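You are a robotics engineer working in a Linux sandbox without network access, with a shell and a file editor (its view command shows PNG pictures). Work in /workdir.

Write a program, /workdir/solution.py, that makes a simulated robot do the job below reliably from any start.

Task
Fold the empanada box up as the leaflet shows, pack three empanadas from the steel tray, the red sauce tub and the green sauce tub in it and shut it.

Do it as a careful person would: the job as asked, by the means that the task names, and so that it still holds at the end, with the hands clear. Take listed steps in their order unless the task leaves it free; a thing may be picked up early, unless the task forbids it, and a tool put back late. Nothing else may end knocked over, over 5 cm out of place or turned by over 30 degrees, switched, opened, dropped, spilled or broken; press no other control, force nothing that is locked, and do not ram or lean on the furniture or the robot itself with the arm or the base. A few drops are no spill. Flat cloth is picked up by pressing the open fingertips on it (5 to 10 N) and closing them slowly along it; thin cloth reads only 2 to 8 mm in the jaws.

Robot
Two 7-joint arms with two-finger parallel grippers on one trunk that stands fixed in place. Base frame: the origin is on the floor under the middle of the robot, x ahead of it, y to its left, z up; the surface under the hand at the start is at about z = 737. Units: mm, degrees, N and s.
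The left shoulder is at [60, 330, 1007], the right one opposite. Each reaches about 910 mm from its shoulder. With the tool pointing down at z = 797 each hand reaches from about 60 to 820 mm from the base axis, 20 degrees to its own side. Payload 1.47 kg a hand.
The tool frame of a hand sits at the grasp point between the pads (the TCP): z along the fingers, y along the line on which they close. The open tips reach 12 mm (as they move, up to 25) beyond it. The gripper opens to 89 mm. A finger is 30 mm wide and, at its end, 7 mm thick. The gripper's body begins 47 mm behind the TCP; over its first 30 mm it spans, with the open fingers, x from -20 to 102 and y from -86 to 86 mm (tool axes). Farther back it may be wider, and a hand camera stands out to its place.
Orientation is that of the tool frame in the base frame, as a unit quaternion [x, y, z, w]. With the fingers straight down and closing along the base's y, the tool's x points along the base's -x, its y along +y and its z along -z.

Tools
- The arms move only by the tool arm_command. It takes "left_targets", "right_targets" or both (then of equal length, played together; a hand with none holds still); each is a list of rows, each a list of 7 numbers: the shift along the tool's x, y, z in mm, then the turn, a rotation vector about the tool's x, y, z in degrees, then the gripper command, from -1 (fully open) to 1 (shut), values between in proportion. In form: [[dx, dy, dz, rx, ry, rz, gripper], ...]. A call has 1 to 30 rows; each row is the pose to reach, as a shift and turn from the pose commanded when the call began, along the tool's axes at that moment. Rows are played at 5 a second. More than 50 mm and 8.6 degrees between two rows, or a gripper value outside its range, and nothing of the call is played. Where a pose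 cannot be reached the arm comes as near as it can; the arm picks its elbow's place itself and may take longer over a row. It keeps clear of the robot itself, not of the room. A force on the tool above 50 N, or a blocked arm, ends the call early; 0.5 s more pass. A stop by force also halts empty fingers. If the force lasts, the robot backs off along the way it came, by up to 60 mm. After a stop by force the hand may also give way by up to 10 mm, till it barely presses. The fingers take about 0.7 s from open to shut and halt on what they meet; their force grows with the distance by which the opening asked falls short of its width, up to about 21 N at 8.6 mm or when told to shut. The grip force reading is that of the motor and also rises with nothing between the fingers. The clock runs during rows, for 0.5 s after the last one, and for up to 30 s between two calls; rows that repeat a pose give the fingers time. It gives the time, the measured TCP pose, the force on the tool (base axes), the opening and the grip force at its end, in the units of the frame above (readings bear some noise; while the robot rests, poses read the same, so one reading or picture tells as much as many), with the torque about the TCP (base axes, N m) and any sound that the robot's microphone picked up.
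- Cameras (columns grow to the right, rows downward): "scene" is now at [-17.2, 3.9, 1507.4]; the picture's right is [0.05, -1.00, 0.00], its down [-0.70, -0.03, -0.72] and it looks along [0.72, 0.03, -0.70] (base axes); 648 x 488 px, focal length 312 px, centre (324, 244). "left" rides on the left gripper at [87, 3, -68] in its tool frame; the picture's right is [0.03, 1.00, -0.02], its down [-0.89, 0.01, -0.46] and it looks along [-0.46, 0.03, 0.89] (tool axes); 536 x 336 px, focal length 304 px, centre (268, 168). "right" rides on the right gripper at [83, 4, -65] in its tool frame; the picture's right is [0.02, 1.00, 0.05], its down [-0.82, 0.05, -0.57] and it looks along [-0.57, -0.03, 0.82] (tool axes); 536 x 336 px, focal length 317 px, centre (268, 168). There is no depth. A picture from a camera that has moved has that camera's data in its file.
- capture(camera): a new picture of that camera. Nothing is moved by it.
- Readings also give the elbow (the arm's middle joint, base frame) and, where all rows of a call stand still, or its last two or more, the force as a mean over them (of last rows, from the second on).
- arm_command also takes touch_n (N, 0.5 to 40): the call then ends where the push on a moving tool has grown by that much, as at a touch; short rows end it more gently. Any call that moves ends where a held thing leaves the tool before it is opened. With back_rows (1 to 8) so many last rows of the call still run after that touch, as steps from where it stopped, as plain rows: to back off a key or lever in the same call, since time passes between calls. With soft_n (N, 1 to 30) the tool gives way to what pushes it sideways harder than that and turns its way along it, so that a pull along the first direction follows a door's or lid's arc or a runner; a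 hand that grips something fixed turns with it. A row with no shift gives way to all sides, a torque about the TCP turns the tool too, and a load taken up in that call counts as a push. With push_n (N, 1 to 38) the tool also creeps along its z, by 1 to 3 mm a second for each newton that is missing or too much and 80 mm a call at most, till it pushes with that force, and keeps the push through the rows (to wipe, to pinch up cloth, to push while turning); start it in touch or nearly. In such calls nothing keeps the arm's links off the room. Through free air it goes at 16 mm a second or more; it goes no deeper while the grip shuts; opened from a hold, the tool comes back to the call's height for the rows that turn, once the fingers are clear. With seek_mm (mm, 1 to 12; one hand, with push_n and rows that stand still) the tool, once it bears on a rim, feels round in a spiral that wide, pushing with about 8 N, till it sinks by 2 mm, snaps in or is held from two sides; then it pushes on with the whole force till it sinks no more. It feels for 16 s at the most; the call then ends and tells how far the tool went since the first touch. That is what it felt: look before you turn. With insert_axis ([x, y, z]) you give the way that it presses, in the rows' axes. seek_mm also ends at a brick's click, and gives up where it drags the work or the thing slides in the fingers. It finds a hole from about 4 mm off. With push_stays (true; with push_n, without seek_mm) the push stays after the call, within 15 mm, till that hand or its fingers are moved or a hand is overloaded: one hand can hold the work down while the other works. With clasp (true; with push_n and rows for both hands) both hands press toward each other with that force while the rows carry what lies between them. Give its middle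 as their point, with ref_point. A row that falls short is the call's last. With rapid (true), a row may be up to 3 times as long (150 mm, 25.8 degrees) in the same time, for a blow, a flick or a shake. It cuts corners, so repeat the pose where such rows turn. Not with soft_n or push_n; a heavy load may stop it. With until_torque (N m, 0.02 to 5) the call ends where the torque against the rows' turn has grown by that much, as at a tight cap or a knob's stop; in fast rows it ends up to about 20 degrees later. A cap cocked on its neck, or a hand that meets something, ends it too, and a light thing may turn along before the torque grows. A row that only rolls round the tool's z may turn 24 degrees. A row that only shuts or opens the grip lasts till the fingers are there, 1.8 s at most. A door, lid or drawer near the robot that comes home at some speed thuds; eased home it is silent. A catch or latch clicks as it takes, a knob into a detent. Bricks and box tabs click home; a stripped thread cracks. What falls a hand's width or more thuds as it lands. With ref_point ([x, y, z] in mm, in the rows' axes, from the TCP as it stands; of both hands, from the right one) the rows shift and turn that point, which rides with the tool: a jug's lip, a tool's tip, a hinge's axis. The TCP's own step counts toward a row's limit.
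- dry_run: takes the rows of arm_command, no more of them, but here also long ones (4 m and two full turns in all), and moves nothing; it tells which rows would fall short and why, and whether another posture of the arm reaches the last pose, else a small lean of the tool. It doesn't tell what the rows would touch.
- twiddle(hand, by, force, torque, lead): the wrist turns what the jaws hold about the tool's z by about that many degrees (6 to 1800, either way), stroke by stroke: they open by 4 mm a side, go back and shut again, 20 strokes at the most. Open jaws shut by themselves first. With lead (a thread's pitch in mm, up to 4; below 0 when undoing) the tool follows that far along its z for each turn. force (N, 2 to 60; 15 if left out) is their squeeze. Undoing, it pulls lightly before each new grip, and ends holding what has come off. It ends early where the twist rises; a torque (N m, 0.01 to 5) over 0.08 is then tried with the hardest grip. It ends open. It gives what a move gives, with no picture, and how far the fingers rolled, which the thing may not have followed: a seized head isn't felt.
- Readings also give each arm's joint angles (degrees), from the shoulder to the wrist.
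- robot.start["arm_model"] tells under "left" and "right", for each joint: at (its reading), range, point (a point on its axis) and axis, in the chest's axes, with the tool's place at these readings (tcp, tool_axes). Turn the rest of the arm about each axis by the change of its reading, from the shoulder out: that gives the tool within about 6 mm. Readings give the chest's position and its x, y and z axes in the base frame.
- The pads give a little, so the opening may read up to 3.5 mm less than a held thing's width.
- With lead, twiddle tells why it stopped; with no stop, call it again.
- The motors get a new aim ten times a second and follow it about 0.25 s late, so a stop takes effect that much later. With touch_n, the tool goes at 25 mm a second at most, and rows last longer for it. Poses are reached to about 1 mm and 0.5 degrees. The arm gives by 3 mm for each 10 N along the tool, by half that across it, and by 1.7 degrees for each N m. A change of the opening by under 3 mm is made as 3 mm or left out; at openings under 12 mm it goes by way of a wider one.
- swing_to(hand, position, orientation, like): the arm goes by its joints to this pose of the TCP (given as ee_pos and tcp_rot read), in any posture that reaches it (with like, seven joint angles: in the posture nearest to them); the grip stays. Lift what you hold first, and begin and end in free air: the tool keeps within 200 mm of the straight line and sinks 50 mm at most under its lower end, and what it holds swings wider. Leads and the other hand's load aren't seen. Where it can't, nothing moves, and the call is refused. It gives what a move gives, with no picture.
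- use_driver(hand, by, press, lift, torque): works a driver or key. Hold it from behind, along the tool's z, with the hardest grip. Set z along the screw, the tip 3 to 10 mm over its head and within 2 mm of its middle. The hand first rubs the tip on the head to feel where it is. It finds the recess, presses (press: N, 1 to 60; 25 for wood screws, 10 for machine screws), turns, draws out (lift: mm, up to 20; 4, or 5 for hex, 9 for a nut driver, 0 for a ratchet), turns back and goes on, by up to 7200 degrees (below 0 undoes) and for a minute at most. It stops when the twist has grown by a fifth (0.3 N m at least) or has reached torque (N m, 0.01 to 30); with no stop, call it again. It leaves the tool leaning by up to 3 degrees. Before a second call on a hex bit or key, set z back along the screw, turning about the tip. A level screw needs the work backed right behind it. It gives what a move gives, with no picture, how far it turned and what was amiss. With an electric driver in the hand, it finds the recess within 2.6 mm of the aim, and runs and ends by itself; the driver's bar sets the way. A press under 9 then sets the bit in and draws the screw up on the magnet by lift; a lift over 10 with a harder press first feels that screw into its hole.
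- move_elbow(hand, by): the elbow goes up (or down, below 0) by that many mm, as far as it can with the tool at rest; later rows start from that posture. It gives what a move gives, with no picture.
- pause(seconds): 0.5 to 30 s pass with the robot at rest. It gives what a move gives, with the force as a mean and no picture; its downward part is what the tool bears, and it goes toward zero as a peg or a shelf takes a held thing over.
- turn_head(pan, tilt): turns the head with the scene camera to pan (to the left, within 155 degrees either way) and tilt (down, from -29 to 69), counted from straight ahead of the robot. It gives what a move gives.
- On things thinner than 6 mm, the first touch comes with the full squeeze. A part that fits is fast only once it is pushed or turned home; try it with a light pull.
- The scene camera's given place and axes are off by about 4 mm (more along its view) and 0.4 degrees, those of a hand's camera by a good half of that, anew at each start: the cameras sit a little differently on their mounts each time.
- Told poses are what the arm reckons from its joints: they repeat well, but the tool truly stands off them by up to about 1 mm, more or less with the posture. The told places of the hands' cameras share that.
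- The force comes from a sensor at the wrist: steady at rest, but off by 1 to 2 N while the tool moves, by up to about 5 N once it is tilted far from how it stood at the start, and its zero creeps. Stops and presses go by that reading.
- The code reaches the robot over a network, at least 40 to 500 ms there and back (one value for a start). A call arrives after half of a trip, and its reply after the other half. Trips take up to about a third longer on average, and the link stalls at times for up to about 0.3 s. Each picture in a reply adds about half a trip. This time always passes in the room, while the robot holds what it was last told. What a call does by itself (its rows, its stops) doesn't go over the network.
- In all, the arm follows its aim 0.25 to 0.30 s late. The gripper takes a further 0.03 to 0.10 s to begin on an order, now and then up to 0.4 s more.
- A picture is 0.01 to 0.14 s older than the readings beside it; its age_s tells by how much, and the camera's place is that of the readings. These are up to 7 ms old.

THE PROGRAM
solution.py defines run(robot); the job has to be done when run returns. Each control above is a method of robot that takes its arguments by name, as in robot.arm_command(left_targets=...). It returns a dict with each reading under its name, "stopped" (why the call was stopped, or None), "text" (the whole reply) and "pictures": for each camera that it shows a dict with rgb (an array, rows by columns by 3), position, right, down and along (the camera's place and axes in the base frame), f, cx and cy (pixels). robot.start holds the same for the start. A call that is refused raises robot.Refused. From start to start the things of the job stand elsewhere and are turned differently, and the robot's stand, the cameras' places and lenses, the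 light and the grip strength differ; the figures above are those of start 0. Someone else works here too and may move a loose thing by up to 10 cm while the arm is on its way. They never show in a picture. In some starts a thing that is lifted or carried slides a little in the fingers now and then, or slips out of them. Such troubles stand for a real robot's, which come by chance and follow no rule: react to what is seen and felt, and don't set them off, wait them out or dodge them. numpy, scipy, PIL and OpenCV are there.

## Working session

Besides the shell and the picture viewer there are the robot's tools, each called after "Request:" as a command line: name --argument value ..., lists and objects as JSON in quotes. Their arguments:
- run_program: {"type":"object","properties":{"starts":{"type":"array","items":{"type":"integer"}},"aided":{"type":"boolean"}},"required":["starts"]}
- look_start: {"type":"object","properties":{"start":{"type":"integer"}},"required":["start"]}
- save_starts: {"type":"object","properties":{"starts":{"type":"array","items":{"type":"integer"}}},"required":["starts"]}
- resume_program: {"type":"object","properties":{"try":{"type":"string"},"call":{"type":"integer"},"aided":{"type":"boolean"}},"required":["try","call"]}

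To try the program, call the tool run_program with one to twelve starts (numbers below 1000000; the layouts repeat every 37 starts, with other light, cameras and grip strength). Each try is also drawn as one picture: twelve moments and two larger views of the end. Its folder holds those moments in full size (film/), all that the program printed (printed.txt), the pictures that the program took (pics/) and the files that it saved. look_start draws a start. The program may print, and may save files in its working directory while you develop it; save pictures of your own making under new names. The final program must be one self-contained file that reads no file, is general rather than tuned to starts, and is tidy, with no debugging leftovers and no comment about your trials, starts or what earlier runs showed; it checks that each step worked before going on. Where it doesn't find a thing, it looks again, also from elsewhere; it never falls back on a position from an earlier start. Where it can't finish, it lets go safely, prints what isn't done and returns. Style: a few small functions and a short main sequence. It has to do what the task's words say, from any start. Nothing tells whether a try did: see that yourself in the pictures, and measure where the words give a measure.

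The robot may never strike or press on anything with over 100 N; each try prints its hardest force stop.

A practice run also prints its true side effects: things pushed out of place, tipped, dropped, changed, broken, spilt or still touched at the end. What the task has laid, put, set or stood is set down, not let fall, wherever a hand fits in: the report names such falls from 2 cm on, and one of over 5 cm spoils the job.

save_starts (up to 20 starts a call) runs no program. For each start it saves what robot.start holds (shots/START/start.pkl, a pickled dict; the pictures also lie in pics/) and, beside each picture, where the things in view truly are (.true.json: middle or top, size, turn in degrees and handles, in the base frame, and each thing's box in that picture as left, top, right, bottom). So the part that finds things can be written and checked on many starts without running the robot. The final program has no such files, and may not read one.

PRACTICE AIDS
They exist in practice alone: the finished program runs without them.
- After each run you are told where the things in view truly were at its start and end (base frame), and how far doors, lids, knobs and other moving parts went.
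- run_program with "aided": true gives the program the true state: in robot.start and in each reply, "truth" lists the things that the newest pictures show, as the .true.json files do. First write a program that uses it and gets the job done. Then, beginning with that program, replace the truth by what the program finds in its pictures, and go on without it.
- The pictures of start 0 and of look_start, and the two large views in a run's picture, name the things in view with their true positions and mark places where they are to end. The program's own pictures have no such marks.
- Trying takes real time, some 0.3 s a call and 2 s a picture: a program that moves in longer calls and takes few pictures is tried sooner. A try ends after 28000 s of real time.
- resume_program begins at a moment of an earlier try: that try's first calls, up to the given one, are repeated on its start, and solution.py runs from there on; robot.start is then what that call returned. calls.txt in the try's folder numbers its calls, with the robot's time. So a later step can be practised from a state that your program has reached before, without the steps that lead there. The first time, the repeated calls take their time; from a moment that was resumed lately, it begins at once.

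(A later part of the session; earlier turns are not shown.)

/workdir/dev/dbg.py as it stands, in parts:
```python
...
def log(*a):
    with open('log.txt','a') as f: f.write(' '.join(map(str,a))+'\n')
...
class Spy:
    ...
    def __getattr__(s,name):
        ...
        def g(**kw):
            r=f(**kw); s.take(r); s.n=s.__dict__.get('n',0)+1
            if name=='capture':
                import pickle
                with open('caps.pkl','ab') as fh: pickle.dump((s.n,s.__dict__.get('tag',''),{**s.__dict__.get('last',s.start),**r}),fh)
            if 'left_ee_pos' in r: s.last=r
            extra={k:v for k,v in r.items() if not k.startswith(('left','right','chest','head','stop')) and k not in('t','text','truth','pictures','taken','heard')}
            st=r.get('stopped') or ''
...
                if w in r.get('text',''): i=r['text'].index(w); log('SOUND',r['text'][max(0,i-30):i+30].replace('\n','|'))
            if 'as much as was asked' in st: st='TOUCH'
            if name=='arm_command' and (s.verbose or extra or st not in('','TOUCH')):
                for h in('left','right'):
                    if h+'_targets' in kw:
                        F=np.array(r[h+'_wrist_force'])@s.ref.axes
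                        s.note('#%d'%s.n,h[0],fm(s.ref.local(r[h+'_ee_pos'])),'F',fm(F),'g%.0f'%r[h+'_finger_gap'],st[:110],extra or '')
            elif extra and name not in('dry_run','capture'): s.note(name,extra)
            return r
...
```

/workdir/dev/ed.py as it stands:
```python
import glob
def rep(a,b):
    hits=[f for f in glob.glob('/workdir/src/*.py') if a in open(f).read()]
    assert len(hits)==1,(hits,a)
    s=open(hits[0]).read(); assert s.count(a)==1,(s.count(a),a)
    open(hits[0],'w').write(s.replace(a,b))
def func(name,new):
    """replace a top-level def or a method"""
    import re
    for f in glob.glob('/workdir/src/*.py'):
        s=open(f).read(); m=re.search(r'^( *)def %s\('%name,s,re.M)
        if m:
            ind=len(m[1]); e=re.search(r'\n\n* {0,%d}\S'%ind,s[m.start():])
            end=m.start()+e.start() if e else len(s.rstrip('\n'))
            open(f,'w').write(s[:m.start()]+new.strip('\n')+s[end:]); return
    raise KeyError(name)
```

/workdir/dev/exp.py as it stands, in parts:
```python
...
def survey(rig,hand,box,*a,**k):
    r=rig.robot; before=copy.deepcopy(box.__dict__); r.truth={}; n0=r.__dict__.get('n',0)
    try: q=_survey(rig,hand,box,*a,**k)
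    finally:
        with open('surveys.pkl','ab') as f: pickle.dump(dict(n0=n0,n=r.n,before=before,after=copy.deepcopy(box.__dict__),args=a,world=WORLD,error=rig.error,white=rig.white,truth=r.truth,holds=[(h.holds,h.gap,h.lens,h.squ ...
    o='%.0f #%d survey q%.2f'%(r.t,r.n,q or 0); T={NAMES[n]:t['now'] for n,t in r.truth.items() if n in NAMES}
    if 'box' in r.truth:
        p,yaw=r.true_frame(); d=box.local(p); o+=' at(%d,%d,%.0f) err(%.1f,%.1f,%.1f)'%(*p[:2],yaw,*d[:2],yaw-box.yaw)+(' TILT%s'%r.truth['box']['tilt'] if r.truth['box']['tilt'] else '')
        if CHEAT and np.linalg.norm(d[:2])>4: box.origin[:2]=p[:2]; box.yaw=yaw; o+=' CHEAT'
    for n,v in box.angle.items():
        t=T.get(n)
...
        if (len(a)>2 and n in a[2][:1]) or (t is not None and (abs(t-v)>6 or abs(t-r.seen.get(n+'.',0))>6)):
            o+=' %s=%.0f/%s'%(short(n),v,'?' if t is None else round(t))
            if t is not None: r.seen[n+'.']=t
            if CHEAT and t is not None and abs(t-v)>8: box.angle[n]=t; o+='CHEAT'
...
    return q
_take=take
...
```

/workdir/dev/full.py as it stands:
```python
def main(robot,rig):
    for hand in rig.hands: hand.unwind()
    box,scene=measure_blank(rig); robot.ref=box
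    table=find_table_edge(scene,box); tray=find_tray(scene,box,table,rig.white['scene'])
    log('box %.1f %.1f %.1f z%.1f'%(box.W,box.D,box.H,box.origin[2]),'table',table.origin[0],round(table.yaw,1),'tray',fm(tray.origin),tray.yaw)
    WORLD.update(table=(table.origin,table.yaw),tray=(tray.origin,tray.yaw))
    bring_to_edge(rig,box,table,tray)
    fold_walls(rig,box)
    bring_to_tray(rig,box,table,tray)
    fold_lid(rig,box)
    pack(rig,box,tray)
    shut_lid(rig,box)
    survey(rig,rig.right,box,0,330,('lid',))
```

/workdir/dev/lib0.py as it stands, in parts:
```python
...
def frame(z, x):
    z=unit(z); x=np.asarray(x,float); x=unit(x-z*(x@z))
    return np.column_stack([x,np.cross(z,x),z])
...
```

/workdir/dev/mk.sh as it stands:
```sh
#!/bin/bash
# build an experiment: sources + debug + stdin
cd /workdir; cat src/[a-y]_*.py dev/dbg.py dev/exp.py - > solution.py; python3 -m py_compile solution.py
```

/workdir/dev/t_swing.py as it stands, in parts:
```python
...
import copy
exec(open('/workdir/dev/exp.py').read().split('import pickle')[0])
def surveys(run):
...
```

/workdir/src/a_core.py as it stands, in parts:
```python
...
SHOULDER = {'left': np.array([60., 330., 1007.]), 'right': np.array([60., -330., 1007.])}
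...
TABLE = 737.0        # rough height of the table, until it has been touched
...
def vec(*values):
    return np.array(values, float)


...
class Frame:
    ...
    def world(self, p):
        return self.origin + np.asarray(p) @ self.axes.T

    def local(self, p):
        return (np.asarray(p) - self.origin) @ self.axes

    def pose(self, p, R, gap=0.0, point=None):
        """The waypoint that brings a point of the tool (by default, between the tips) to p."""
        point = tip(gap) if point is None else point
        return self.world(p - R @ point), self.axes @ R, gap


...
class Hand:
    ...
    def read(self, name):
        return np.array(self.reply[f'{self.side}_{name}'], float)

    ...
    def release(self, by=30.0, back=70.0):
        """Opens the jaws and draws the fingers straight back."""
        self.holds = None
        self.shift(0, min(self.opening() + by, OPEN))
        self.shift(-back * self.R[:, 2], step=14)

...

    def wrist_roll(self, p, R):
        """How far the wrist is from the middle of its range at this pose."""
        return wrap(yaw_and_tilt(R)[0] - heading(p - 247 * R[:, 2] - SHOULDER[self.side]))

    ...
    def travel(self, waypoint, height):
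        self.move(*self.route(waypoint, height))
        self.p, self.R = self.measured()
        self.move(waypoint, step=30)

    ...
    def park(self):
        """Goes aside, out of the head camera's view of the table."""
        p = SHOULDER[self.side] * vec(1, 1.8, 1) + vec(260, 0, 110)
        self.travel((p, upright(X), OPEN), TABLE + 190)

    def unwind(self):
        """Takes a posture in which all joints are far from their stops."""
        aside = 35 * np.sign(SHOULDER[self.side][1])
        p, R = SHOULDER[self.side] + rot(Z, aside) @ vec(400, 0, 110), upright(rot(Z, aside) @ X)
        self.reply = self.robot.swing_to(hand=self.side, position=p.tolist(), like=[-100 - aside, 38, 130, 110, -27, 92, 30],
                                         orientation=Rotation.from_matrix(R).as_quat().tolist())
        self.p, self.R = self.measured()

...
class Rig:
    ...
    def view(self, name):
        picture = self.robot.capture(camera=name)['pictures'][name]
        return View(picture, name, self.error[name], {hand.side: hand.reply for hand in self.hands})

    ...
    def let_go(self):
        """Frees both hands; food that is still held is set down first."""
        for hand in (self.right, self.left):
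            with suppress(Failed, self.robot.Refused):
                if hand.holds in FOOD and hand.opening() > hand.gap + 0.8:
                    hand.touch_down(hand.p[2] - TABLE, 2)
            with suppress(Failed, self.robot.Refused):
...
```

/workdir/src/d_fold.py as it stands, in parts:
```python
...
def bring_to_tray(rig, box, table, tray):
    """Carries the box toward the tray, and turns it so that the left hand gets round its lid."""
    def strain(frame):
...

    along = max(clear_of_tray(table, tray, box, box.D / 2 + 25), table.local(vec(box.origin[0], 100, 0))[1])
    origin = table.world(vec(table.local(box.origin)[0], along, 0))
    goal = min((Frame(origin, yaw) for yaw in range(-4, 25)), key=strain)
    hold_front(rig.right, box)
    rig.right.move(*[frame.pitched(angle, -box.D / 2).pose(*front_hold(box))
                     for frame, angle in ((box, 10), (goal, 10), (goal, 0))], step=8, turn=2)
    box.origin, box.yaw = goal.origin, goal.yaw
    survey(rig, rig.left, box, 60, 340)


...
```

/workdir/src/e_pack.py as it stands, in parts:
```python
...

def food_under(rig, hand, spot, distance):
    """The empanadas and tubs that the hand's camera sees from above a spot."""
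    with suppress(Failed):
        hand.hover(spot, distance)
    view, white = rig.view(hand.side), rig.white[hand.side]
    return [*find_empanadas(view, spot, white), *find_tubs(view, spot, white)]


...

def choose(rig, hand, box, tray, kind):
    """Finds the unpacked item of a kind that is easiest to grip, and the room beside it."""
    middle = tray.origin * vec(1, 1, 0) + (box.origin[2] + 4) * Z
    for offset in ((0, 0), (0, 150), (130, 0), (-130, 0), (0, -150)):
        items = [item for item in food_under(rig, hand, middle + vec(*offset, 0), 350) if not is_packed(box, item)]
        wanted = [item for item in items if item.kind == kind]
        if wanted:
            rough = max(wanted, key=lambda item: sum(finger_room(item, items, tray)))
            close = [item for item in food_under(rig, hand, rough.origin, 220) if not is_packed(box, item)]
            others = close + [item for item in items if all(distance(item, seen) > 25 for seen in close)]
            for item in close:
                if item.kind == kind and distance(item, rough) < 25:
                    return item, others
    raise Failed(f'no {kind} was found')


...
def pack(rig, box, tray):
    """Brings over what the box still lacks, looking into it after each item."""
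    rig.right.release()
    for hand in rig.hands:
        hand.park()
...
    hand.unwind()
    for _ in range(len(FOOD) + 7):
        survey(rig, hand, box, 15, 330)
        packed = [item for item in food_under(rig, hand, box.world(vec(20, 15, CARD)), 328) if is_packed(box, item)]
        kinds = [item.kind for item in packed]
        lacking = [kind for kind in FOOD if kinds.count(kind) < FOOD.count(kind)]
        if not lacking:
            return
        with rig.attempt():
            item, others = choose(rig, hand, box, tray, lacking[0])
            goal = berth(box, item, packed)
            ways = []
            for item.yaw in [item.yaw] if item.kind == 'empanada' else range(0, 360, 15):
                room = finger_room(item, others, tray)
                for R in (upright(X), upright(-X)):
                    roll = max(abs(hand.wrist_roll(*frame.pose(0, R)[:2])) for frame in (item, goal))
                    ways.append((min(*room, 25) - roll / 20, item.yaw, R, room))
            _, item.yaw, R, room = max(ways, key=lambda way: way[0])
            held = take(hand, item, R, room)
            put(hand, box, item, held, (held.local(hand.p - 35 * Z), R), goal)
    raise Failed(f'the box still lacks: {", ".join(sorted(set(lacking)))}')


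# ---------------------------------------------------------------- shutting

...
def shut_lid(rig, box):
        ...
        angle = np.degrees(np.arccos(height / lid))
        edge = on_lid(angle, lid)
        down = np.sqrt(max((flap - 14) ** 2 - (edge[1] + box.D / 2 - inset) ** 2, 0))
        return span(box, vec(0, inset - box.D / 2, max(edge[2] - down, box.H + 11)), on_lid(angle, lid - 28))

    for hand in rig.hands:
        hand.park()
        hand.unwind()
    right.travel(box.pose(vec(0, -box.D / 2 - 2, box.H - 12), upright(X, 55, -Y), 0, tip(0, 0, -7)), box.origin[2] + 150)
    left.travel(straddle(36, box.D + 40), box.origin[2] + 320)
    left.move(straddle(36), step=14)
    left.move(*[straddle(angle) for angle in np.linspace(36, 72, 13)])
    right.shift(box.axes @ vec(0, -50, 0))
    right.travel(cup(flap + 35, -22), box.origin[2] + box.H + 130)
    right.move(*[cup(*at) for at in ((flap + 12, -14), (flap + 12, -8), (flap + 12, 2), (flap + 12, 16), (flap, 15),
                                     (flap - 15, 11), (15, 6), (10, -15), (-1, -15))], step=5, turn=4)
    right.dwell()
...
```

```bash
cd /workdir && cat > /tmp/e.py <<'EOF'
exec(open('dev/ed.py').read())
rep("box.D / 2 + 35), table.local(vec(box.origin[0], 170, 0))[1])","box.D / 2 + 25), table.local(vec(box.origin[0], 100, 0))[1])")
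rep('''            with suppress(Failed, self.robot.Refused):
                hand.release(10)''','''            with suppress(Failed, self.robot.Refused):
                hand.release(10, 70 * (hand.p[2] < TABLE + 260))''')
s=open('src/e_pack.py').read()
a,b=s.split('# ---------------------------------------------------------------- shutting')
a=a.replace("def food_under(rig, spot, distance)","def food_under(rig, hand, spot, distance)").replace("that the right hand's camera","that the hand's camera")
a=a.replace("rig.view('right'), rig.white['right']","rig.view(hand.side), rig.white[hand.side]").replace("food_under(rig, m","food_under(rig, hand, m").replace("food_under(rig, r","food_under(rig, hand, r").replace("food_under(rig, b","food_under(rig, hand, b")
a=a.replace("choose(rig, box","choose(rig, hand, box").replace('rig.right','hand')
import re
a=re.sub(r'(?<![a-z])right(?=[.,])','hand',a)
a=a.replace('''after each item."""
''','''after each item."""
    rig.right.release()
    for hand in rig.hands:
        hand.park()
    hand = rig.left if rig.left.stretch(tray.origin) + 70 < rig.right.stretch(box.origin) else rig.right
    hand.unwind()
''')
open('src/e_pack.py','w').write(a+'# ---------------------------------------------------------------- shutting'+b)
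rep('''    def wrist_roll(self, p, R):''','''    def stretch(self, p):
        return np.linalg.norm((p - SHOULDER[self.side])[:2])

    def wrist_roll(self, p, R):''')
rep('''        wrist = frame.world((1.5 * box.D + 2 * box.H + 290) * Y)
        return abs(np.linalg.norm((wrist - SHOULDER['left'])[:2]) - 595)''','''        return abs(rig.left.stretch(frame.world((1.5 * box.D + 2 * box.H + 290) * Y)) - 595)''')
rep('''    right.travel(box.pose(vec(0, -box.D / 2 - 2, box.H - 12)''','''    for hand in rig.hands:
        hand.park()
        hand.unwind()
    right.travel(box.pose(vec(0, -box.D / 2 - 2, box.H - 12)''')
EOF
python3 /tmp/e.py && sed -i 's/; rig.right.release(); rig.left.park()//' dev/full.py && sed -i 's/^CHEAT=True/CHEAT=False/' dev/exp.py && python3 - <<'EOF'
s=open('/workdir/dev/exp.py').read()
s=s.replace("        t=T.get(n)\n","        t=T.get(n)\n        if n in('top','inner'): continue\n").replace("(abs(t-v)>4 or abs(t-r.seen.get(n+'.',0))>3)","(abs(t-v)>6 or abs(t-r.seen.get(n+'.',0))>6)")
s=s.replace("    log(o); return q","    if '=' in o or 'TILT' in o or q<.8 or 'box' in r.truth and (np.linalg.norm(d[:2])>2.5 or np.linalg.norm(p-r.seen.get('at',0))>4): log(o)\n    if 'box' in r.truth: r.seen['at']=p\n    return q")
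open('/workdir/dev/exp.py','w').write(s)
s=open('/workdir/dev/dbg.py').read()
s=s.replace("for w in ('click','thud','crack'):","for w in ('thud','crack'):").replace("not in('t','text','truth','pictures','taken')","not in('t','text','truth','pictures','taken','heard')")
open('/workdir/dev/dbg.py','w').write(s)
EOF
dev/mk.sh < dev/full.py; grep -n "right" src/e_pack.py | head -20
```

```text
104:    rig.right.release()
107:    hand = rig.left if rig.left.stretch(tray.origin) + 70 < rig.right.stretch(box.origin) else rig.right
122:                for R in (upright(X), upright(-X)):
136:    return box.pose((front + back) / 2, upright(X, heading(line[1:]), -Y), np.linalg.norm(line))
140:    """The left hand stands the back wall up and lowers the lid; the right hand tucks the flap in."""
141:    left, right = rig.hands
163:    right.travel(box.pose(vec(0, -box.D / 2 - 2, box.H - 12), upright(X, 55, -Y), 0, tip(0, 0, -7)), box.origin[2] + 150)
167:    right.shift(box.axes @ vec(0, -50, 0))
168:    right.travel(cup(flap + 35, -22), box.origin[2] + box.H + 130)
169:    right.move(*[cup(*at) for at in ((flap + 12, -14), (flap + 12, -8), (flap + 12, 2), (flap + 12, 16), (flap, 15),
171:    right.dwell()
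172:    right.shift(50 * Z, step=8)
```

Request:
run_program --starts '[0,1,2,3,5,10]' --aided true

```text
start 0: the program ran to its end; ended at 471 s after 218 calls; force stops 0; side effects: eb box front is still touched; eb box inner is still touched; picture: runs/061_start0/film.png
truly, at the start (base frame, mm): empanada box middle [548.0, 227.0, 738.0], turned -10.0 degrees; empanada middle [579.0, -161.0, 755.0], turned -111.0 degrees; empanada box inside top [548.0, 228.0, 739.0], turned -10.0 degrees; empanada middle [715.0, -198.0, 755.0], turned -110.0 degrees; empanada middle [636.0, -212.0, 755.0], turned -120.0 degrees; sauce tub middle [495.0, -203.0, 755.0], turned -88.0 degrees; sauce tub middle [521.0, -99.0, 755.0], turned -156.0 degrees; empanada box left side middle [416.0, 249.0, 738.0], turned to 0.0 degrees (shut 90.0, open 0.0); empanada box left front ear middle [396.0, 128.0, 738.0], turned to -0.0 degrees (shut 90.0, open 0.0); empanada box front wall middle [527.0, 104.0, 738.0], turned to -0.0 degrees (shut 90.0, open 0.0); empanada box wall top middle [522.0, 74.0, 738.0], turned to -0.0 degrees (shut 90.0, open 0.0); empanada box inner wall middle [516.0, 45.0, 738.0], turned to -0.0 degrees (shut 90.0, open 0.0); steel tray middle [615.0, -180.0, 743.0], turned -104.0 degrees; empanada box left back ear middle [437.0, 370.0, 738.0], turned to 0.0 degrees (shut 90.0, open 0.0); empanada box back wall middle [569.0, 349.0, 738.0], turned to -0.0 degrees (shut 90.0, open 0.0); empanada box right side middle [679.0, 204.0, 738.0], turned to 0.0 degrees (shut 90.0, open 0.0)
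truly, at the end (base frame, mm): empanada box middle [451.0, 315.0, 738.0], turned 9.0 degrees; empanada middle [579.0, -161.0, 755.0], turned -111.0 degrees; empanada box inside top [451.0, 316.0, 739.0], turned 9.0 degrees; empanada middle [636.0, -212.0, 755.0], turned -120.0 degrees; sauce tub middle [521.0, -99.0, 755.0], turned -156.0 degrees; empanada box inner wall middle [465.0, 224.0, 767.0], turned to 92.8 degrees (shut 90.0, open 0.0); empanada box front wall middle [466.0, 220.0, 766.0], turned to 89.7 degrees (shut 90.0, open 0.0); empanada box wall top middle [465.0, 222.0, 794.0], turned to 87.7 degrees (shut 90.0, open 0.0); empanada box right front ear middle [540.0, 234.0, 766.0], turned to 89.6 degrees (shut 90.0, open 0.0); empanada box right side middle [555.0, 331.0, 766.0], turned to 90.2 degrees (shut 90.0, open 0.0); empanada box left side middle [347.0, 298.0, 766.0], turned to 90.4 degrees (shut 90.0, open 0.0); empanada box right back ear middle [511.0, 419.0, 766.0], turned to 90.6 degrees (shut 90.0, open 0.0); empanada box left back ear middle [361.0, 395.0, 765.0], turned to 90.5 degrees (shut 90.0, open 0.0); empanada box back wall middle [431.0, 437.0, 738.0], turned to 0.0 degrees (shut 90.0, open 0.0); empanada box lid middle [412.0, 556.0, 738.0], turned to 0.0 degrees (shut 90.0, open 0.0); empanada box left lid wing middle [289.0, 541.0, 738.0], turned to 0.6 degrees (shut 90.0, open 0.0)
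truly, parts that move: empanada box left side turns from 90 (shut) to 0 (open) degrees: 0 at the start, 0 to 154.6 on the way, 90.4 at the end; empanada box left front ear turns from 90 (shut) to 0 (open) degrees: -0 at the start, -47.1 to 144.9 on the way, 89.6 at the end; empanada box front wall turns from 90 (shut) to 0 (open) degrees: -0 at the start, -10.1 to 90.5 on the way, 89.7 at the end; empanada box wall top turns from 90 (shut) to 0 (open) degrees: -0 at the start, -3.4 to 97.9 on the way, 87.7 at the end; empanada box inner wall turns from 90 (shut) to 0 (open) degrees: -0 at the start, -2.8 to 105.5 on the way, 92.8 at the end; empanada box left back ear turns from 90 (shut) to 0 (open) degrees: 0 at the start, -47.3 to 152.4 on the way, 90.5 at the end; empanada box back wall turns from 90 (shut) to 0 (open) degrees: -0 at the start, -1 to 9.7 on the way, 0 at the end; empanada box right side turns from 90 (shut) to 0 (open) degrees: 0 at the start, -0.1 to 144 on the way, 90.2 at the end

start 1: the program ran to its end; ended at 234 s after 151 calls; force stops 0; side effects: none; picture: runs/061_start1/film.png
truly, at the start (base frame, mm): empanada box middle [519.0, 191.0, 740.0], turned -44.0 degrees; empanada middle [506.0, -228.0, 758.0], turned 58.0 degrees; empanada box inside top [520.0, 192.0, 741.0], turned -44.0 degrees; empanada middle [398.0, -142.0, 758.0], turned 60.0 degrees; empanada middle [438.0, -202.0, 758.0], turned 51.0 degrees; sauce tub middle [597.0, -226.0, 757.0], turned -89.0 degrees; sauce tub middle [534.0, -298.0, 757.0], turned 111.0 degrees; steel tray middle [475.0, -204.0, 745.0], turned 56.0 degrees; empanada box wall top middle [408.0, 77.0, 740.0], turned to -0.0 degrees (shut 90.0, open 0.0); empanada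 box front wall middle [429.0, 99.0, 740.0], turned to -0.0 degrees (shut 90.0, open 0.0); empanada box left front ear middle [335.0, 193.0, 740.0], turned to -0.0 degrees (shut 90.0, open 0.0); empanada box inner wall middle [386.0, 56.0, 740.0], turned to -0.0 degrees (shut 90.0, open 0.0); empanada box left side middle [424.0, 284.0, 740.0], turned to 0.0 degrees (shut 90.0, open 0.0); empanada box right front ear middle [525.0, 7.0, 740.0], turned to -0.0 degrees (shut 90.0, open 0.0); empanada box right side middle [614.0, 98.0, 740.0], turned to 0.0 degrees (shut 90.0, open 0.0); empanada box back wall middle [609.0, 283.0, 740.0], turned to -0.0 degrees (shut 90.0, open 0.0)
truly, at the end (base frame, mm): empanada box middle [450.0, 244.0, 740.0], turned -13.0 degrees; empanada middle [506.0, -228.0, 758.0], turned 58.0 degrees; empanada box inside top [450.0, 245.0, 741.0], turned -13.0 degrees; empanada middle [398.0, -142.0, 758.0], turned 60.0 degrees; empanada middle [438.0, -202.0, 758.0], turned 51.0 degrees; sauce tub middle [597.0, -226.0, 757.0], turned -89.0 degrees; sauce tub middle [534.0, -298.0, 757.0], turned 111.0 degrees; empanada box back wall middle [479.0, 369.0, 740.0], turned to 0.0 degrees (shut 90.0, open 0.0); empanada box left back ear middle [350.0, 398.0, 740.0], turned to 0.0 degrees (shut 90.0, open 0.0); empanada box right side middle [579.0, 213.0, 740.0], turned to 0.0 degrees (shut 90.0, open 0.0); empanada box left side middle [320.0, 274.0, 740.0], turned to 0.0 degrees (shut 90.0, open 0.0); empanada box lid middle [508.0, 490.0, 740.0], turned to -0.0 degrees (shut 90.0, open 0.0); empanada box front wall middle [420.0, 118.0, 740.0], turned to 0.0 degrees (shut 90.0, open 0.0); empanada box wall top middle [413.0, 89.0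, 740.0], turned to 0.1 degrees (shut 90.0, open 0.0); empanada box inner wall middle [406.0, 59.0, 740.0], turned to -0.0 degrees (shut 90.0, open 0.0); empanada box left lid wing middle [388.0, 523.0, 740.0], turned to 0.1 degrees (shut 90.0, open 0.0)
truly, parts that move: empanada box wall top turns from 90 (shut) to 0 (open) degrees: -0 at the start, -0 to 0.1 on the way, 0.1 at the end; empanada box front wall turns from 90 (shut) to 0 (open) degrees: -0 at the start, -0 to -0 on the way, 0 at the end; empanada box left front ear turns from 90 (shut) to 0 (open) degrees: -0 at the start, -0 to -0 on the way, 0 at the end; empanada box inner wall turns from 90 (shut) to 0 (open) degrees: -0 at the start, -0 to -0 on the way, -0 at the end; empanada box left side turns from 90 (shut) to 0 (open) degrees: 0 at the start, 0 to 0 on the way, 0 at the end; empanada box right front ear turns from 90 (shut) to 0 (open) degrees: -0 at the start, -0 to -0 on the way, 0 at the end; empanada box right side turns from 90 (shut) to 0 (open) degrees: 0 at the start, 0 to 0 on the way, 0 at the end; empanada box back wall turns from 90 (shut) to 0 (open) degrees: -0 at the start, -0 to -0 on the way, 0 at the end

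start 2: the program ran to its end; ended at 94 s after 47 calls; force stops 0; side effects: eb box front is still touched; eb box lid is still touched; picture: runs/061_start2/film.png
truly, at the start (base frame, mm): empanada box middle [558.0, 212.0, 731.0], turned 21.0 degrees; empanada middle [563.0, -126.0, 748.0], turned 109.0 degrees; empanada box inside top [558.0, 213.0, 732.0], turned 21.0 degrees; empanada middle [628.0, -108.0, 748.0], turned -67.0 degrees; empanada middle [507.0, -171.0, 748.0], turned 137.0 degrees; sauce tub middle [457.0, -228.0, 750.0], turned -146.0 degrees; sauce tub middle [433.0, -132.0, 750.0], turned 95.0 degrees; empanada box left side middle [441.0, 167.0, 731.0], turned to 0.0 degrees (shut 90.0, open 0.0); empanada box left front ear middle [485.0, 54.0, 731.0], turned to -0.0 degrees (shut 90.0, open 0.0); empanada box left back ear middle [397.0, 282.0, 731.0], turned to 0.0 degrees (shut 90.0, open 0.0); empanada box front wall middle [604.0, 95.0, 731.0], turned to -0.0 degrees (shut 90.0, open 0.0); empanada box wall top middle [615.0, 65.0, 731.0], turned to -0.0 degrees (shut 90.0, open 0.0); empanada box back wall middle [513.0, 329.0, 731.0], turned to -0.0 degrees (shut 90.0, open 0.0); empanada box inner wall middle [626.0, 36.0, 731.0], turned to -0.0 degrees (shut 90.0, open 0.0); steel tray middle [535.0, -134.0, 737.0], turned -67.0 degrees; empanada box right side middle [676.0, 257.0, 731.0], turned to 0.0 degrees (shut 90.0, open 0.0)
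truly, at the end (base frame, mm): empanada box middle [538.0, 326.0, 731.0], turned 21.0 degrees; empanada middle [563.0, -126.0, 748.0], turned 109.0 degrees; empanada box inside top [537.0, 327.0, 732.0], turned 21.0 degrees; empanada box lid middle [450.0, 558.0, 731.0], turned to 0.0 degrees (shut 90.0, open 0.0); empanada box front wall middle [582.0, 208.0, 731.0], turned to -0.0 degrees (shut 90.0, open 0.0); empanada box wall top middle [593.0, 179.0, 731.0], turned to 0.1 degrees (shut 90.0, open 0.0); empanada box inner wall middle [604.0, 149.0, 731.0], turned to -0.0 degrees (shut 90.0, open 0.0); empanada box lid flap middle [409.0, 669.0, 731.0], turned to 0.0 degrees (shut 90.0, open 0.0); empanada box left lid wing middle [340.0, 521.0, 731.0], turned to 0.0 degrees (shut 90.0, open 0.0); empanada box right lid wing middle [558.0, 603.0, 731.0], turned to 0.0 degrees (shut 90.0, open 0.0); empanada box left front ear middle [463.0, 169.0, 731.0], turned to 0.0 degrees (shut 90.0, open 0.0); empanada box right front ear middle [698.0, 257.0, 731.0], turned to 0.1 degrees (shut 90.0, open 0.0); empanada box back wall middle [493.0, 444.0, 731.0], turned to -0.0 degrees (shut 90.0, open 0.0); empanada box left side middle [420.0, 282.0, 731.0], turned to 0.0 degrees (shut 90.0, open 0.0); empanada box right side middle [656.0, 371.0, 731.0], turned to 0.0 degrees (shut 90.0, open 0.0); empanada box left back ear middle [377.0, 397.0, 731.0], turned to 0.0 degrees (shut 90.0, open 0.0)
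truly, parts that move: empanada box left side turns from 90 (shut) to 0 (open) degrees: 0 at the start, 0 to 0 on the way, 0 at the end; empanada box left front ear turns from 90 (shut) to 0 (open) degrees: -0 at the start, -0 to -0 on the way, 0 at the end; empanada box left back ear turns from 90 (shut) to 0 (open) degrees: 0 at the start, 0 to 0 on the way, 0 at the end; empanada box front wall turns from 90 (shut) to 0 (open) degrees: -0 at the start, -0 to -0 on the way, -0 at the end; empanada box wall top turns from 90 (shut) to 0 (open) degrees: -0 at the start, -0 to 0.1 on the way, 0.1 at the end; empanada box back wall turns from 90 (shut) to 0 (open) degrees: -0 at the start, -0 to -0 on the way, -0 at the end; empanada box inner wall turns from 90 (shut) to 0 (open) degrees: -0 at the start, -0 to -0 on the way, -0 at the end; empanada box right side turns from 90 (shut) to 0 (open) degrees: 0 at the start, 0 to 0 on the way, 0 at the end

start 3: the program ran to its end; ended at 420 s after 204 calls; force stops 0; side effects: none; picture: runs/061_start3/film.png
truly, at the start (base frame, mm): empanada box middle [612.0, 233.0, 735.0], turned -7.0 degrees; empanada middle [523.0, -111.0, 753.0], turned -6.0 degrees; empanada box inside top [612.0, 235.0, 736.0], turned -7.0 degrees; empanada middle [506.0, -247.0, 753.0], turned 175.0 degrees; empanada middle [529.0, -177.0, 753.0], turned -175.0 degrees; sauce tub middle [587.0, -59.0, 753.0], turned -43.0 degrees; sauce tub middle [502.0, -42.0, 753.0], turned 96.0 degrees; empanada box left side middle [469.0, 252.0, 735.0], turned to 0.0 degrees (shut 90.0, open 0.0); empanada box left front ear middle [453.0, 125.0, 735.0], turned to -0.0 degrees (shut 90.0, open 0.0); steel tray middle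 [522.0, -155.0, 739.0], turned 172.0 degrees; empanada box left back ear middle [486.0, 376.0, 735.0], turned to 0.0 degrees (shut 90.0, open 0.0); empanada box front wall middle [596.0, 108.0, 735.0], turned to -0.0 degrees (shut 90.0, open 0.0); empanada box wall top middle [592.0, 77.0, 735.0], turned to -0.0 degrees (shut 90.0, open 0.0); empanada box inner wall middle [588.0, 47.0, 735.0], turned to -0.0 degrees (shut 90.0, open 0.0); empanada box back wall middle [628.0, 359.0, 735.0], turned to -0.0 degrees (shut 90.0, open 0.0); empanada box left lid wing middle [511.0, 503.0, 735.0], turned to 0.0 degrees (shut 90.0, open 0.0)
truly, at the end (base frame, mm): empanada box middle [562.0, 250.0, 735.0], turned -12.0 degrees; empanada middle [523.0, -111.0, 753.0], turned -6.0 degrees; empanada box inside top [562.0, 252.0, 736.0], turned -12.0 degrees; empanada middle [506.0, -247.0, 753.0], turned 175.0 degrees; empanada middle [529.0, -177.0, 753.0], turned -175.0 degrees; sauce tub middle [587.0, -59.0, 753.0], turned -43.0 degrees; sauce tub middle [502.0, -42.0, 753.0], turned 96.0 degrees; empanada box wall top middle [542.0, 156.0, 791.0], turned to 87.1 degrees (shut 90.0, open 0.0); empanada box inner wall middle [543.0, 158.0, 764.0], turned to 92.2 degrees (shut 90.0, open 0.0); empanada box front wall middle [542.0, 153.0, 763.0], turned to 89.5 degrees (shut 90.0, open 0.0); empanada box right side middle [675.0, 227.0, 763.0], turned to 89.9 degrees (shut 90.0, open 0.0); empanada box left side middle [448.0, 273.0, 763.0], turned to 90.0 degrees (shut 90.0, open 0.0); empanada box left back ear middle [463.0, 397.0, 763.0], turned to -19.9 degrees (shut 90.0, open 0.0); empanada box back wall middle [587.0, 375.0, 735.0], turned to -0.2 degrees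 (shut 90.0, open 0.0); empanada box right back ear middle [701.0, 350.0, 763.0], turned to -1.5 degrees (shut 90.0, open 0.0); empanada box lid middle [612.0, 495.0, 735.0], turned to 0.1 degrees (shut 90.0, open 0.0)
truly, parts that move: empanada box left side turns from 90 (shut) to 0 (open) degrees: 0 at the start, 0 to 153.6 on the way, 90 at the end; empanada box left front ear turns from 90 (shut) to 0 (open) degrees: -0 at the start, -42.4 to 145.8 on the way, 89.6 at the end; empanada box left back ear turns from 90 (shut) to 0 (open) degrees: 0 at the start, -42.6 to 0 on the way, -19.9 at the end; empanada box front wall turns from 90 (shut) to 0 (open) degrees: -0 at the start, -10.3 to 90.5 on the way, 89.5 at the end; empanada box wall top turns from 90 (shut) to 0 (open) degrees: -0 at the start, -3.5 to 93.9 on the way, 87.1 at the end; empanada box inner wall turns from 90 (shut) to 0 (open) degrees: -0 at the start, -2.9 to 101.4 on the way, 92.2 at the end; empanada box back wall turns from 90 (shut) to 0 (open) degrees: -0 at the start, -1.5 to 9.9 on the way, -0.2 at the end; empanada box left lid wing turns from 90 (shut) to 0 (open) degrees: 0 at the start, 0 to 0.8 on the way, 0.8 at the end

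start 5: the program ran to its end; ended at 817 s after 411 calls; force stops 1, the hardest at 66 N; side effects: eb box front is still touched; eb box flap is still touched; picture: runs/061_start5/film.png
truly, at the start (base frame, mm): empanada box middle [426.0, 419.0, 734.0], turned -11.0 degrees; empanada middle [517.0, -15.0, 753.0], turned -134.0 degrees; empanada box inside top [426.0, 420.0, 735.0], turned -11.0 degrees; empanada middle [467.0, 32.0, 753.0], turned -128.0 degrees; empanada middle [568.0, -61.0, 753.0], turned -127.0 degrees; sauce tub middle [419.0, 91.0, 753.0], turned 116.0 degrees; sauce tub middle [383.0, 29.0, 753.0], turned -111.0 degrees; steel tray middle [494.0, 5.0, 739.0], turned -130.0 degrees; empanada box front wall middle [403.0, 308.0, 734.0], turned to -0.0 degrees (shut 90.0, open 0.0); empanada box back wall middle [448.0, 529.0, 734.0], turned to -0.0 degrees (shut 90.0, open 0.0); empanada box left side middle [288.0, 447.0, 734.0], turned to 0.0 degrees (shut 90.0, open 0.0); empanada box wall top middle [398.0, 282.0, 734.0], turned to -0.0 degrees (shut 90.0, open 0.0); empanada box right side middle [563.0, 391.0, 734.0], turned to 0.0 degrees (shut 90.0, open 0.0); empanada box inner wall middle [393.0, 256.0, 734.0], turned to -0.0 degrees (shut 90.0, open 0.0); empanada box left front ear middle [265.0, 332.0, 734.0], turned to -0.0 degrees (shut 90.0, open 0.0); empanada box left back ear middle [311.0, 556.0, 734.0], turned to 0.0 degrees (shut 90.0, open 0.0)
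truly, at the end (base frame, mm): empanada box middle [395.0, 284.0, 734.0], turned 20.0 degrees; empanada middle [452.0, 329.0, 751.0], turned 107.0 degrees; empanada box inside top [395.0, 285.0, 735.0], turned 20.0 degrees; empanada middle [316.0, 286.0, 751.0], turned -77.0 degrees; empanada middle [406.0, 248.0, 751.0], turned 15.0 degrees; sauce tub middle [374.0, 297.0, 751.0], turned 135.0 degrees; sauce tub middle [390.0, 345.0, 751.0], turned -77.0 degrees; empanada box wall top middle [424.0, 204.0, 784.0], turned to 87.7 degrees (shut 90.0, open 0.0); empanada box front wall middle [425.0, 201.0, 760.0], turned to 90.5 degrees (shut 90.0, open 0.0); empanada box lid middle [326.0, 477.0, 784.0], turned to 36.7 degrees (shut 90.0, open 0.0); empanada box lid flap middle [307.0, 530.0, 852.0], turned to 86.5 degrees (shut 90.0, open 0.0); empanada box left lid wing middle [223.0, 431.0, 802.0], turned to 89.0 degrees (shut 90.0, open 0.0); empanada box right lid wing middle [435.0, 506.0, 802.0], turned to 88.9 degrees (shut 90.0, open 0.0); empanada box back wall middle [357.0, 390.0, 734.0], turned to 0.4 degrees (shut 90.0, open 0.0); empanada box left side middle [286.0, 245.0, 759.0], turned to 90.3 degrees (shut 90.0, open 0.0); empanada box right side middle [504.0, 323.0, 759.0], turned to 90.3 degrees (shut 90.0, open 0.0)
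truly, parts that move: empanada box front wall turns from 90 (shut) to 0 (open) degrees: -0 at the start, -11.8 to 90.5 on the way, 90.5 at the end; empanada box back wall turns from 90 (shut) to 0 (open) degrees: -0 at the start, -2.9 to 90.5 on the way, 0.4 at the end; empanada box left side turns from 90 (shut) to 0 (open) degrees: 0 at the start, 0 to 149.8 on the way, 90.3 at the end; empanada box wall top turns from 90 (shut) to 0 (open) degrees: -0 at the start, -5.1 to 99.5 on the way, 87.7 at the end; empanada box right side turns from 90 (shut) to 0 (open) degrees: 0 at the start, 0 to 143.9 on the way, 90.3 at the end; empanada box inner wall turns from 90 (shut) to 0 (open) degrees: -0 at the start, -4.4 to 100.7 on the way, 91.4 at the end; empanada box left front ear turns from 90 (shut) to 0 (open) degrees: -0 at the start, -27.7 to 147.5 on the way, 89.6 at the end; empanada box left back ear turns from 90 (shut) to 0 (open) degrees: 0 at the start, -27.7 to 155 on the way, 89.3 at the end

start 10: the program ran to its end; ended at 929 s after 468 calls; force stops 1, the hardest at 60 N; side effects: eb box front is still touched; eb box flap is still touched; picture: runs/061_start10/film.png
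truly, at the start (base frame, mm): empanada box middle [554.0, 119.0, 736.0], turned 35.0 degrees; empanada middle [544.0, -217.0, 755.0], turned 22.0 degrees; empanada box inside top [554.0, 120.0, 737.0], turned 35.0 degrees; empanada middle [570.0, -280.0, 754.0], turned 11.0 degrees; empanada middle [520.0, -154.0, 755.0], turned 3.0 degrees; sauce tub middle [601.0, -355.0, 755.0], turned 22.0 degrees; sauce tub middle [513.0, -369.0, 755.0], turned -97.0 degrees; empanada box left side middle [435.0, 36.0, 736.0], turned to 0.1 degrees (shut 90.0, open 0.0); steel tray middle [557.0, -247.0, 742.0], turned 8.0 degrees; empanada box left front ear middle [505.0, -64.0, 736.0], turned to -0.0 degrees (shut 90.0, open 0.0); empanada box left back ear middle [367.0, 134.0, 736.0], turned to 0.0 degrees (shut 90.0, open 0.0); empanada box front wall middle [624.0, 19.0, 736.0], turned to -0.0 degrees (shut 90.0, open 0.0); empanada box back wall middle [485.0, 219.0, 736.0], turned to 0.0 degrees (shut 90.0, open 0.0); empanada box wall top middle [642.0, -6.0, 736.0], turned to -0.0 degrees (shut 90.0, open 0.0); empanada box inner wall middle [659.0, -32.0, 736.0], turned to 0.0 degrees (shut 90.0, open 0.0); empanada box left lid wing middle [303.0, 240.0, 735.0], turned to -0.0 degrees (shut 90.0, open 0.0)
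truly, at the end (base frame, mm): empanada box middle [537.0, 69.0, 735.0], turned 7.0 degrees; empanada middle [606.0, 102.0, 751.0], turned 89.0 degrees; empanada box inside top [537.0, 70.0, 736.0], turned 7.0 degrees; empanada middle [456.0, 85.0, 751.0], turned -81.0 degrees; empanada middle [540.0, 32.0, 751.0], turned 2.0 degrees; sauce tub middle [506.0, 132.0, 752.0], turned 122.0 degrees; sauce tub middle [548.0, 90.0, 752.0], turned 0.0 degrees; empanada box wall top middle [548.0, -20.0, 794.0], turned to 87.3 degrees (shut 90.0, open 0.0); empanada box front wall middle [548.0, -22.0, 765.0], turned to 90.4 degrees (shut 90.0, open 0.0); empanada box inner wall middle [548.0, -17.0, 765.0], turned to 92.0 degrees (shut 90.0, open 0.0); empanada box lid middle [515.0, 246.0, 813.0], turned to -77.6 degrees (shut 90.0, open 0.0); empanada box lid flap middle [506.0, 319.0, 855.0], turned to 108.8 degrees (shut 90.0, open 0.0); empanada box right lid wing middle [626.0, 259.0, 837.0], turned to 92.2 degrees (shut 90.0, open 0.0); empanada box left lid wing middle [403.0, 231.0, 837.0], turned to 91.9 degrees (shut 90.0, open 0.0); empanada box back wall middle [525.0, 161.0, 765.0], turned to 90.6 degrees (shut 90.0, open 0.0); empanada box left side middle [421.0, 55.0, 765.0], turned to 90.1 degrees (shut 90.0, open 0.0)
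truly, parts that move: empanada box left side turns from 90 (shut) to 0 (open) degrees: 0.1 at the start, 0.1 to 156 on the way, 90.1 at the end; empanada box left front ear turns from 90 (shut) to 0 (open) degrees: -0 at the start, -52.3 to 147.5 on the way, 89.6 at the end; empanada box left back ear turns from 90 (shut) to 0 (open) degrees: 0 at the start, -52.3 to 152.4 on the way, 89.7 at the end; empanada box front wall turns from 90 (shut) to 0 (open) degrees: -0 at the start, -9.4 to 90.4 on the way, 90.4 at the end; empanada box back wall turns from 90 (shut) to 0 (open) degrees: 0 at the start, -0.9 to 90.6 on the way, 90.6 at the end; empanada box wall top turns from 90 (shut) to 0 (open) degrees: -0 at the start, -3 to 93.9 on the way, 87.3 at the end; empanada box inner wall turns from 90 (shut) to 0 (open) degrees: 0 at the start, -2.3 to 99.9 on the way, 92 at the end; empanada box left lid wing turns from 90 (shut) to 0 (open) degrees: -0 at the start, -0 to 154.9 on the way, 91.9 at the end
```

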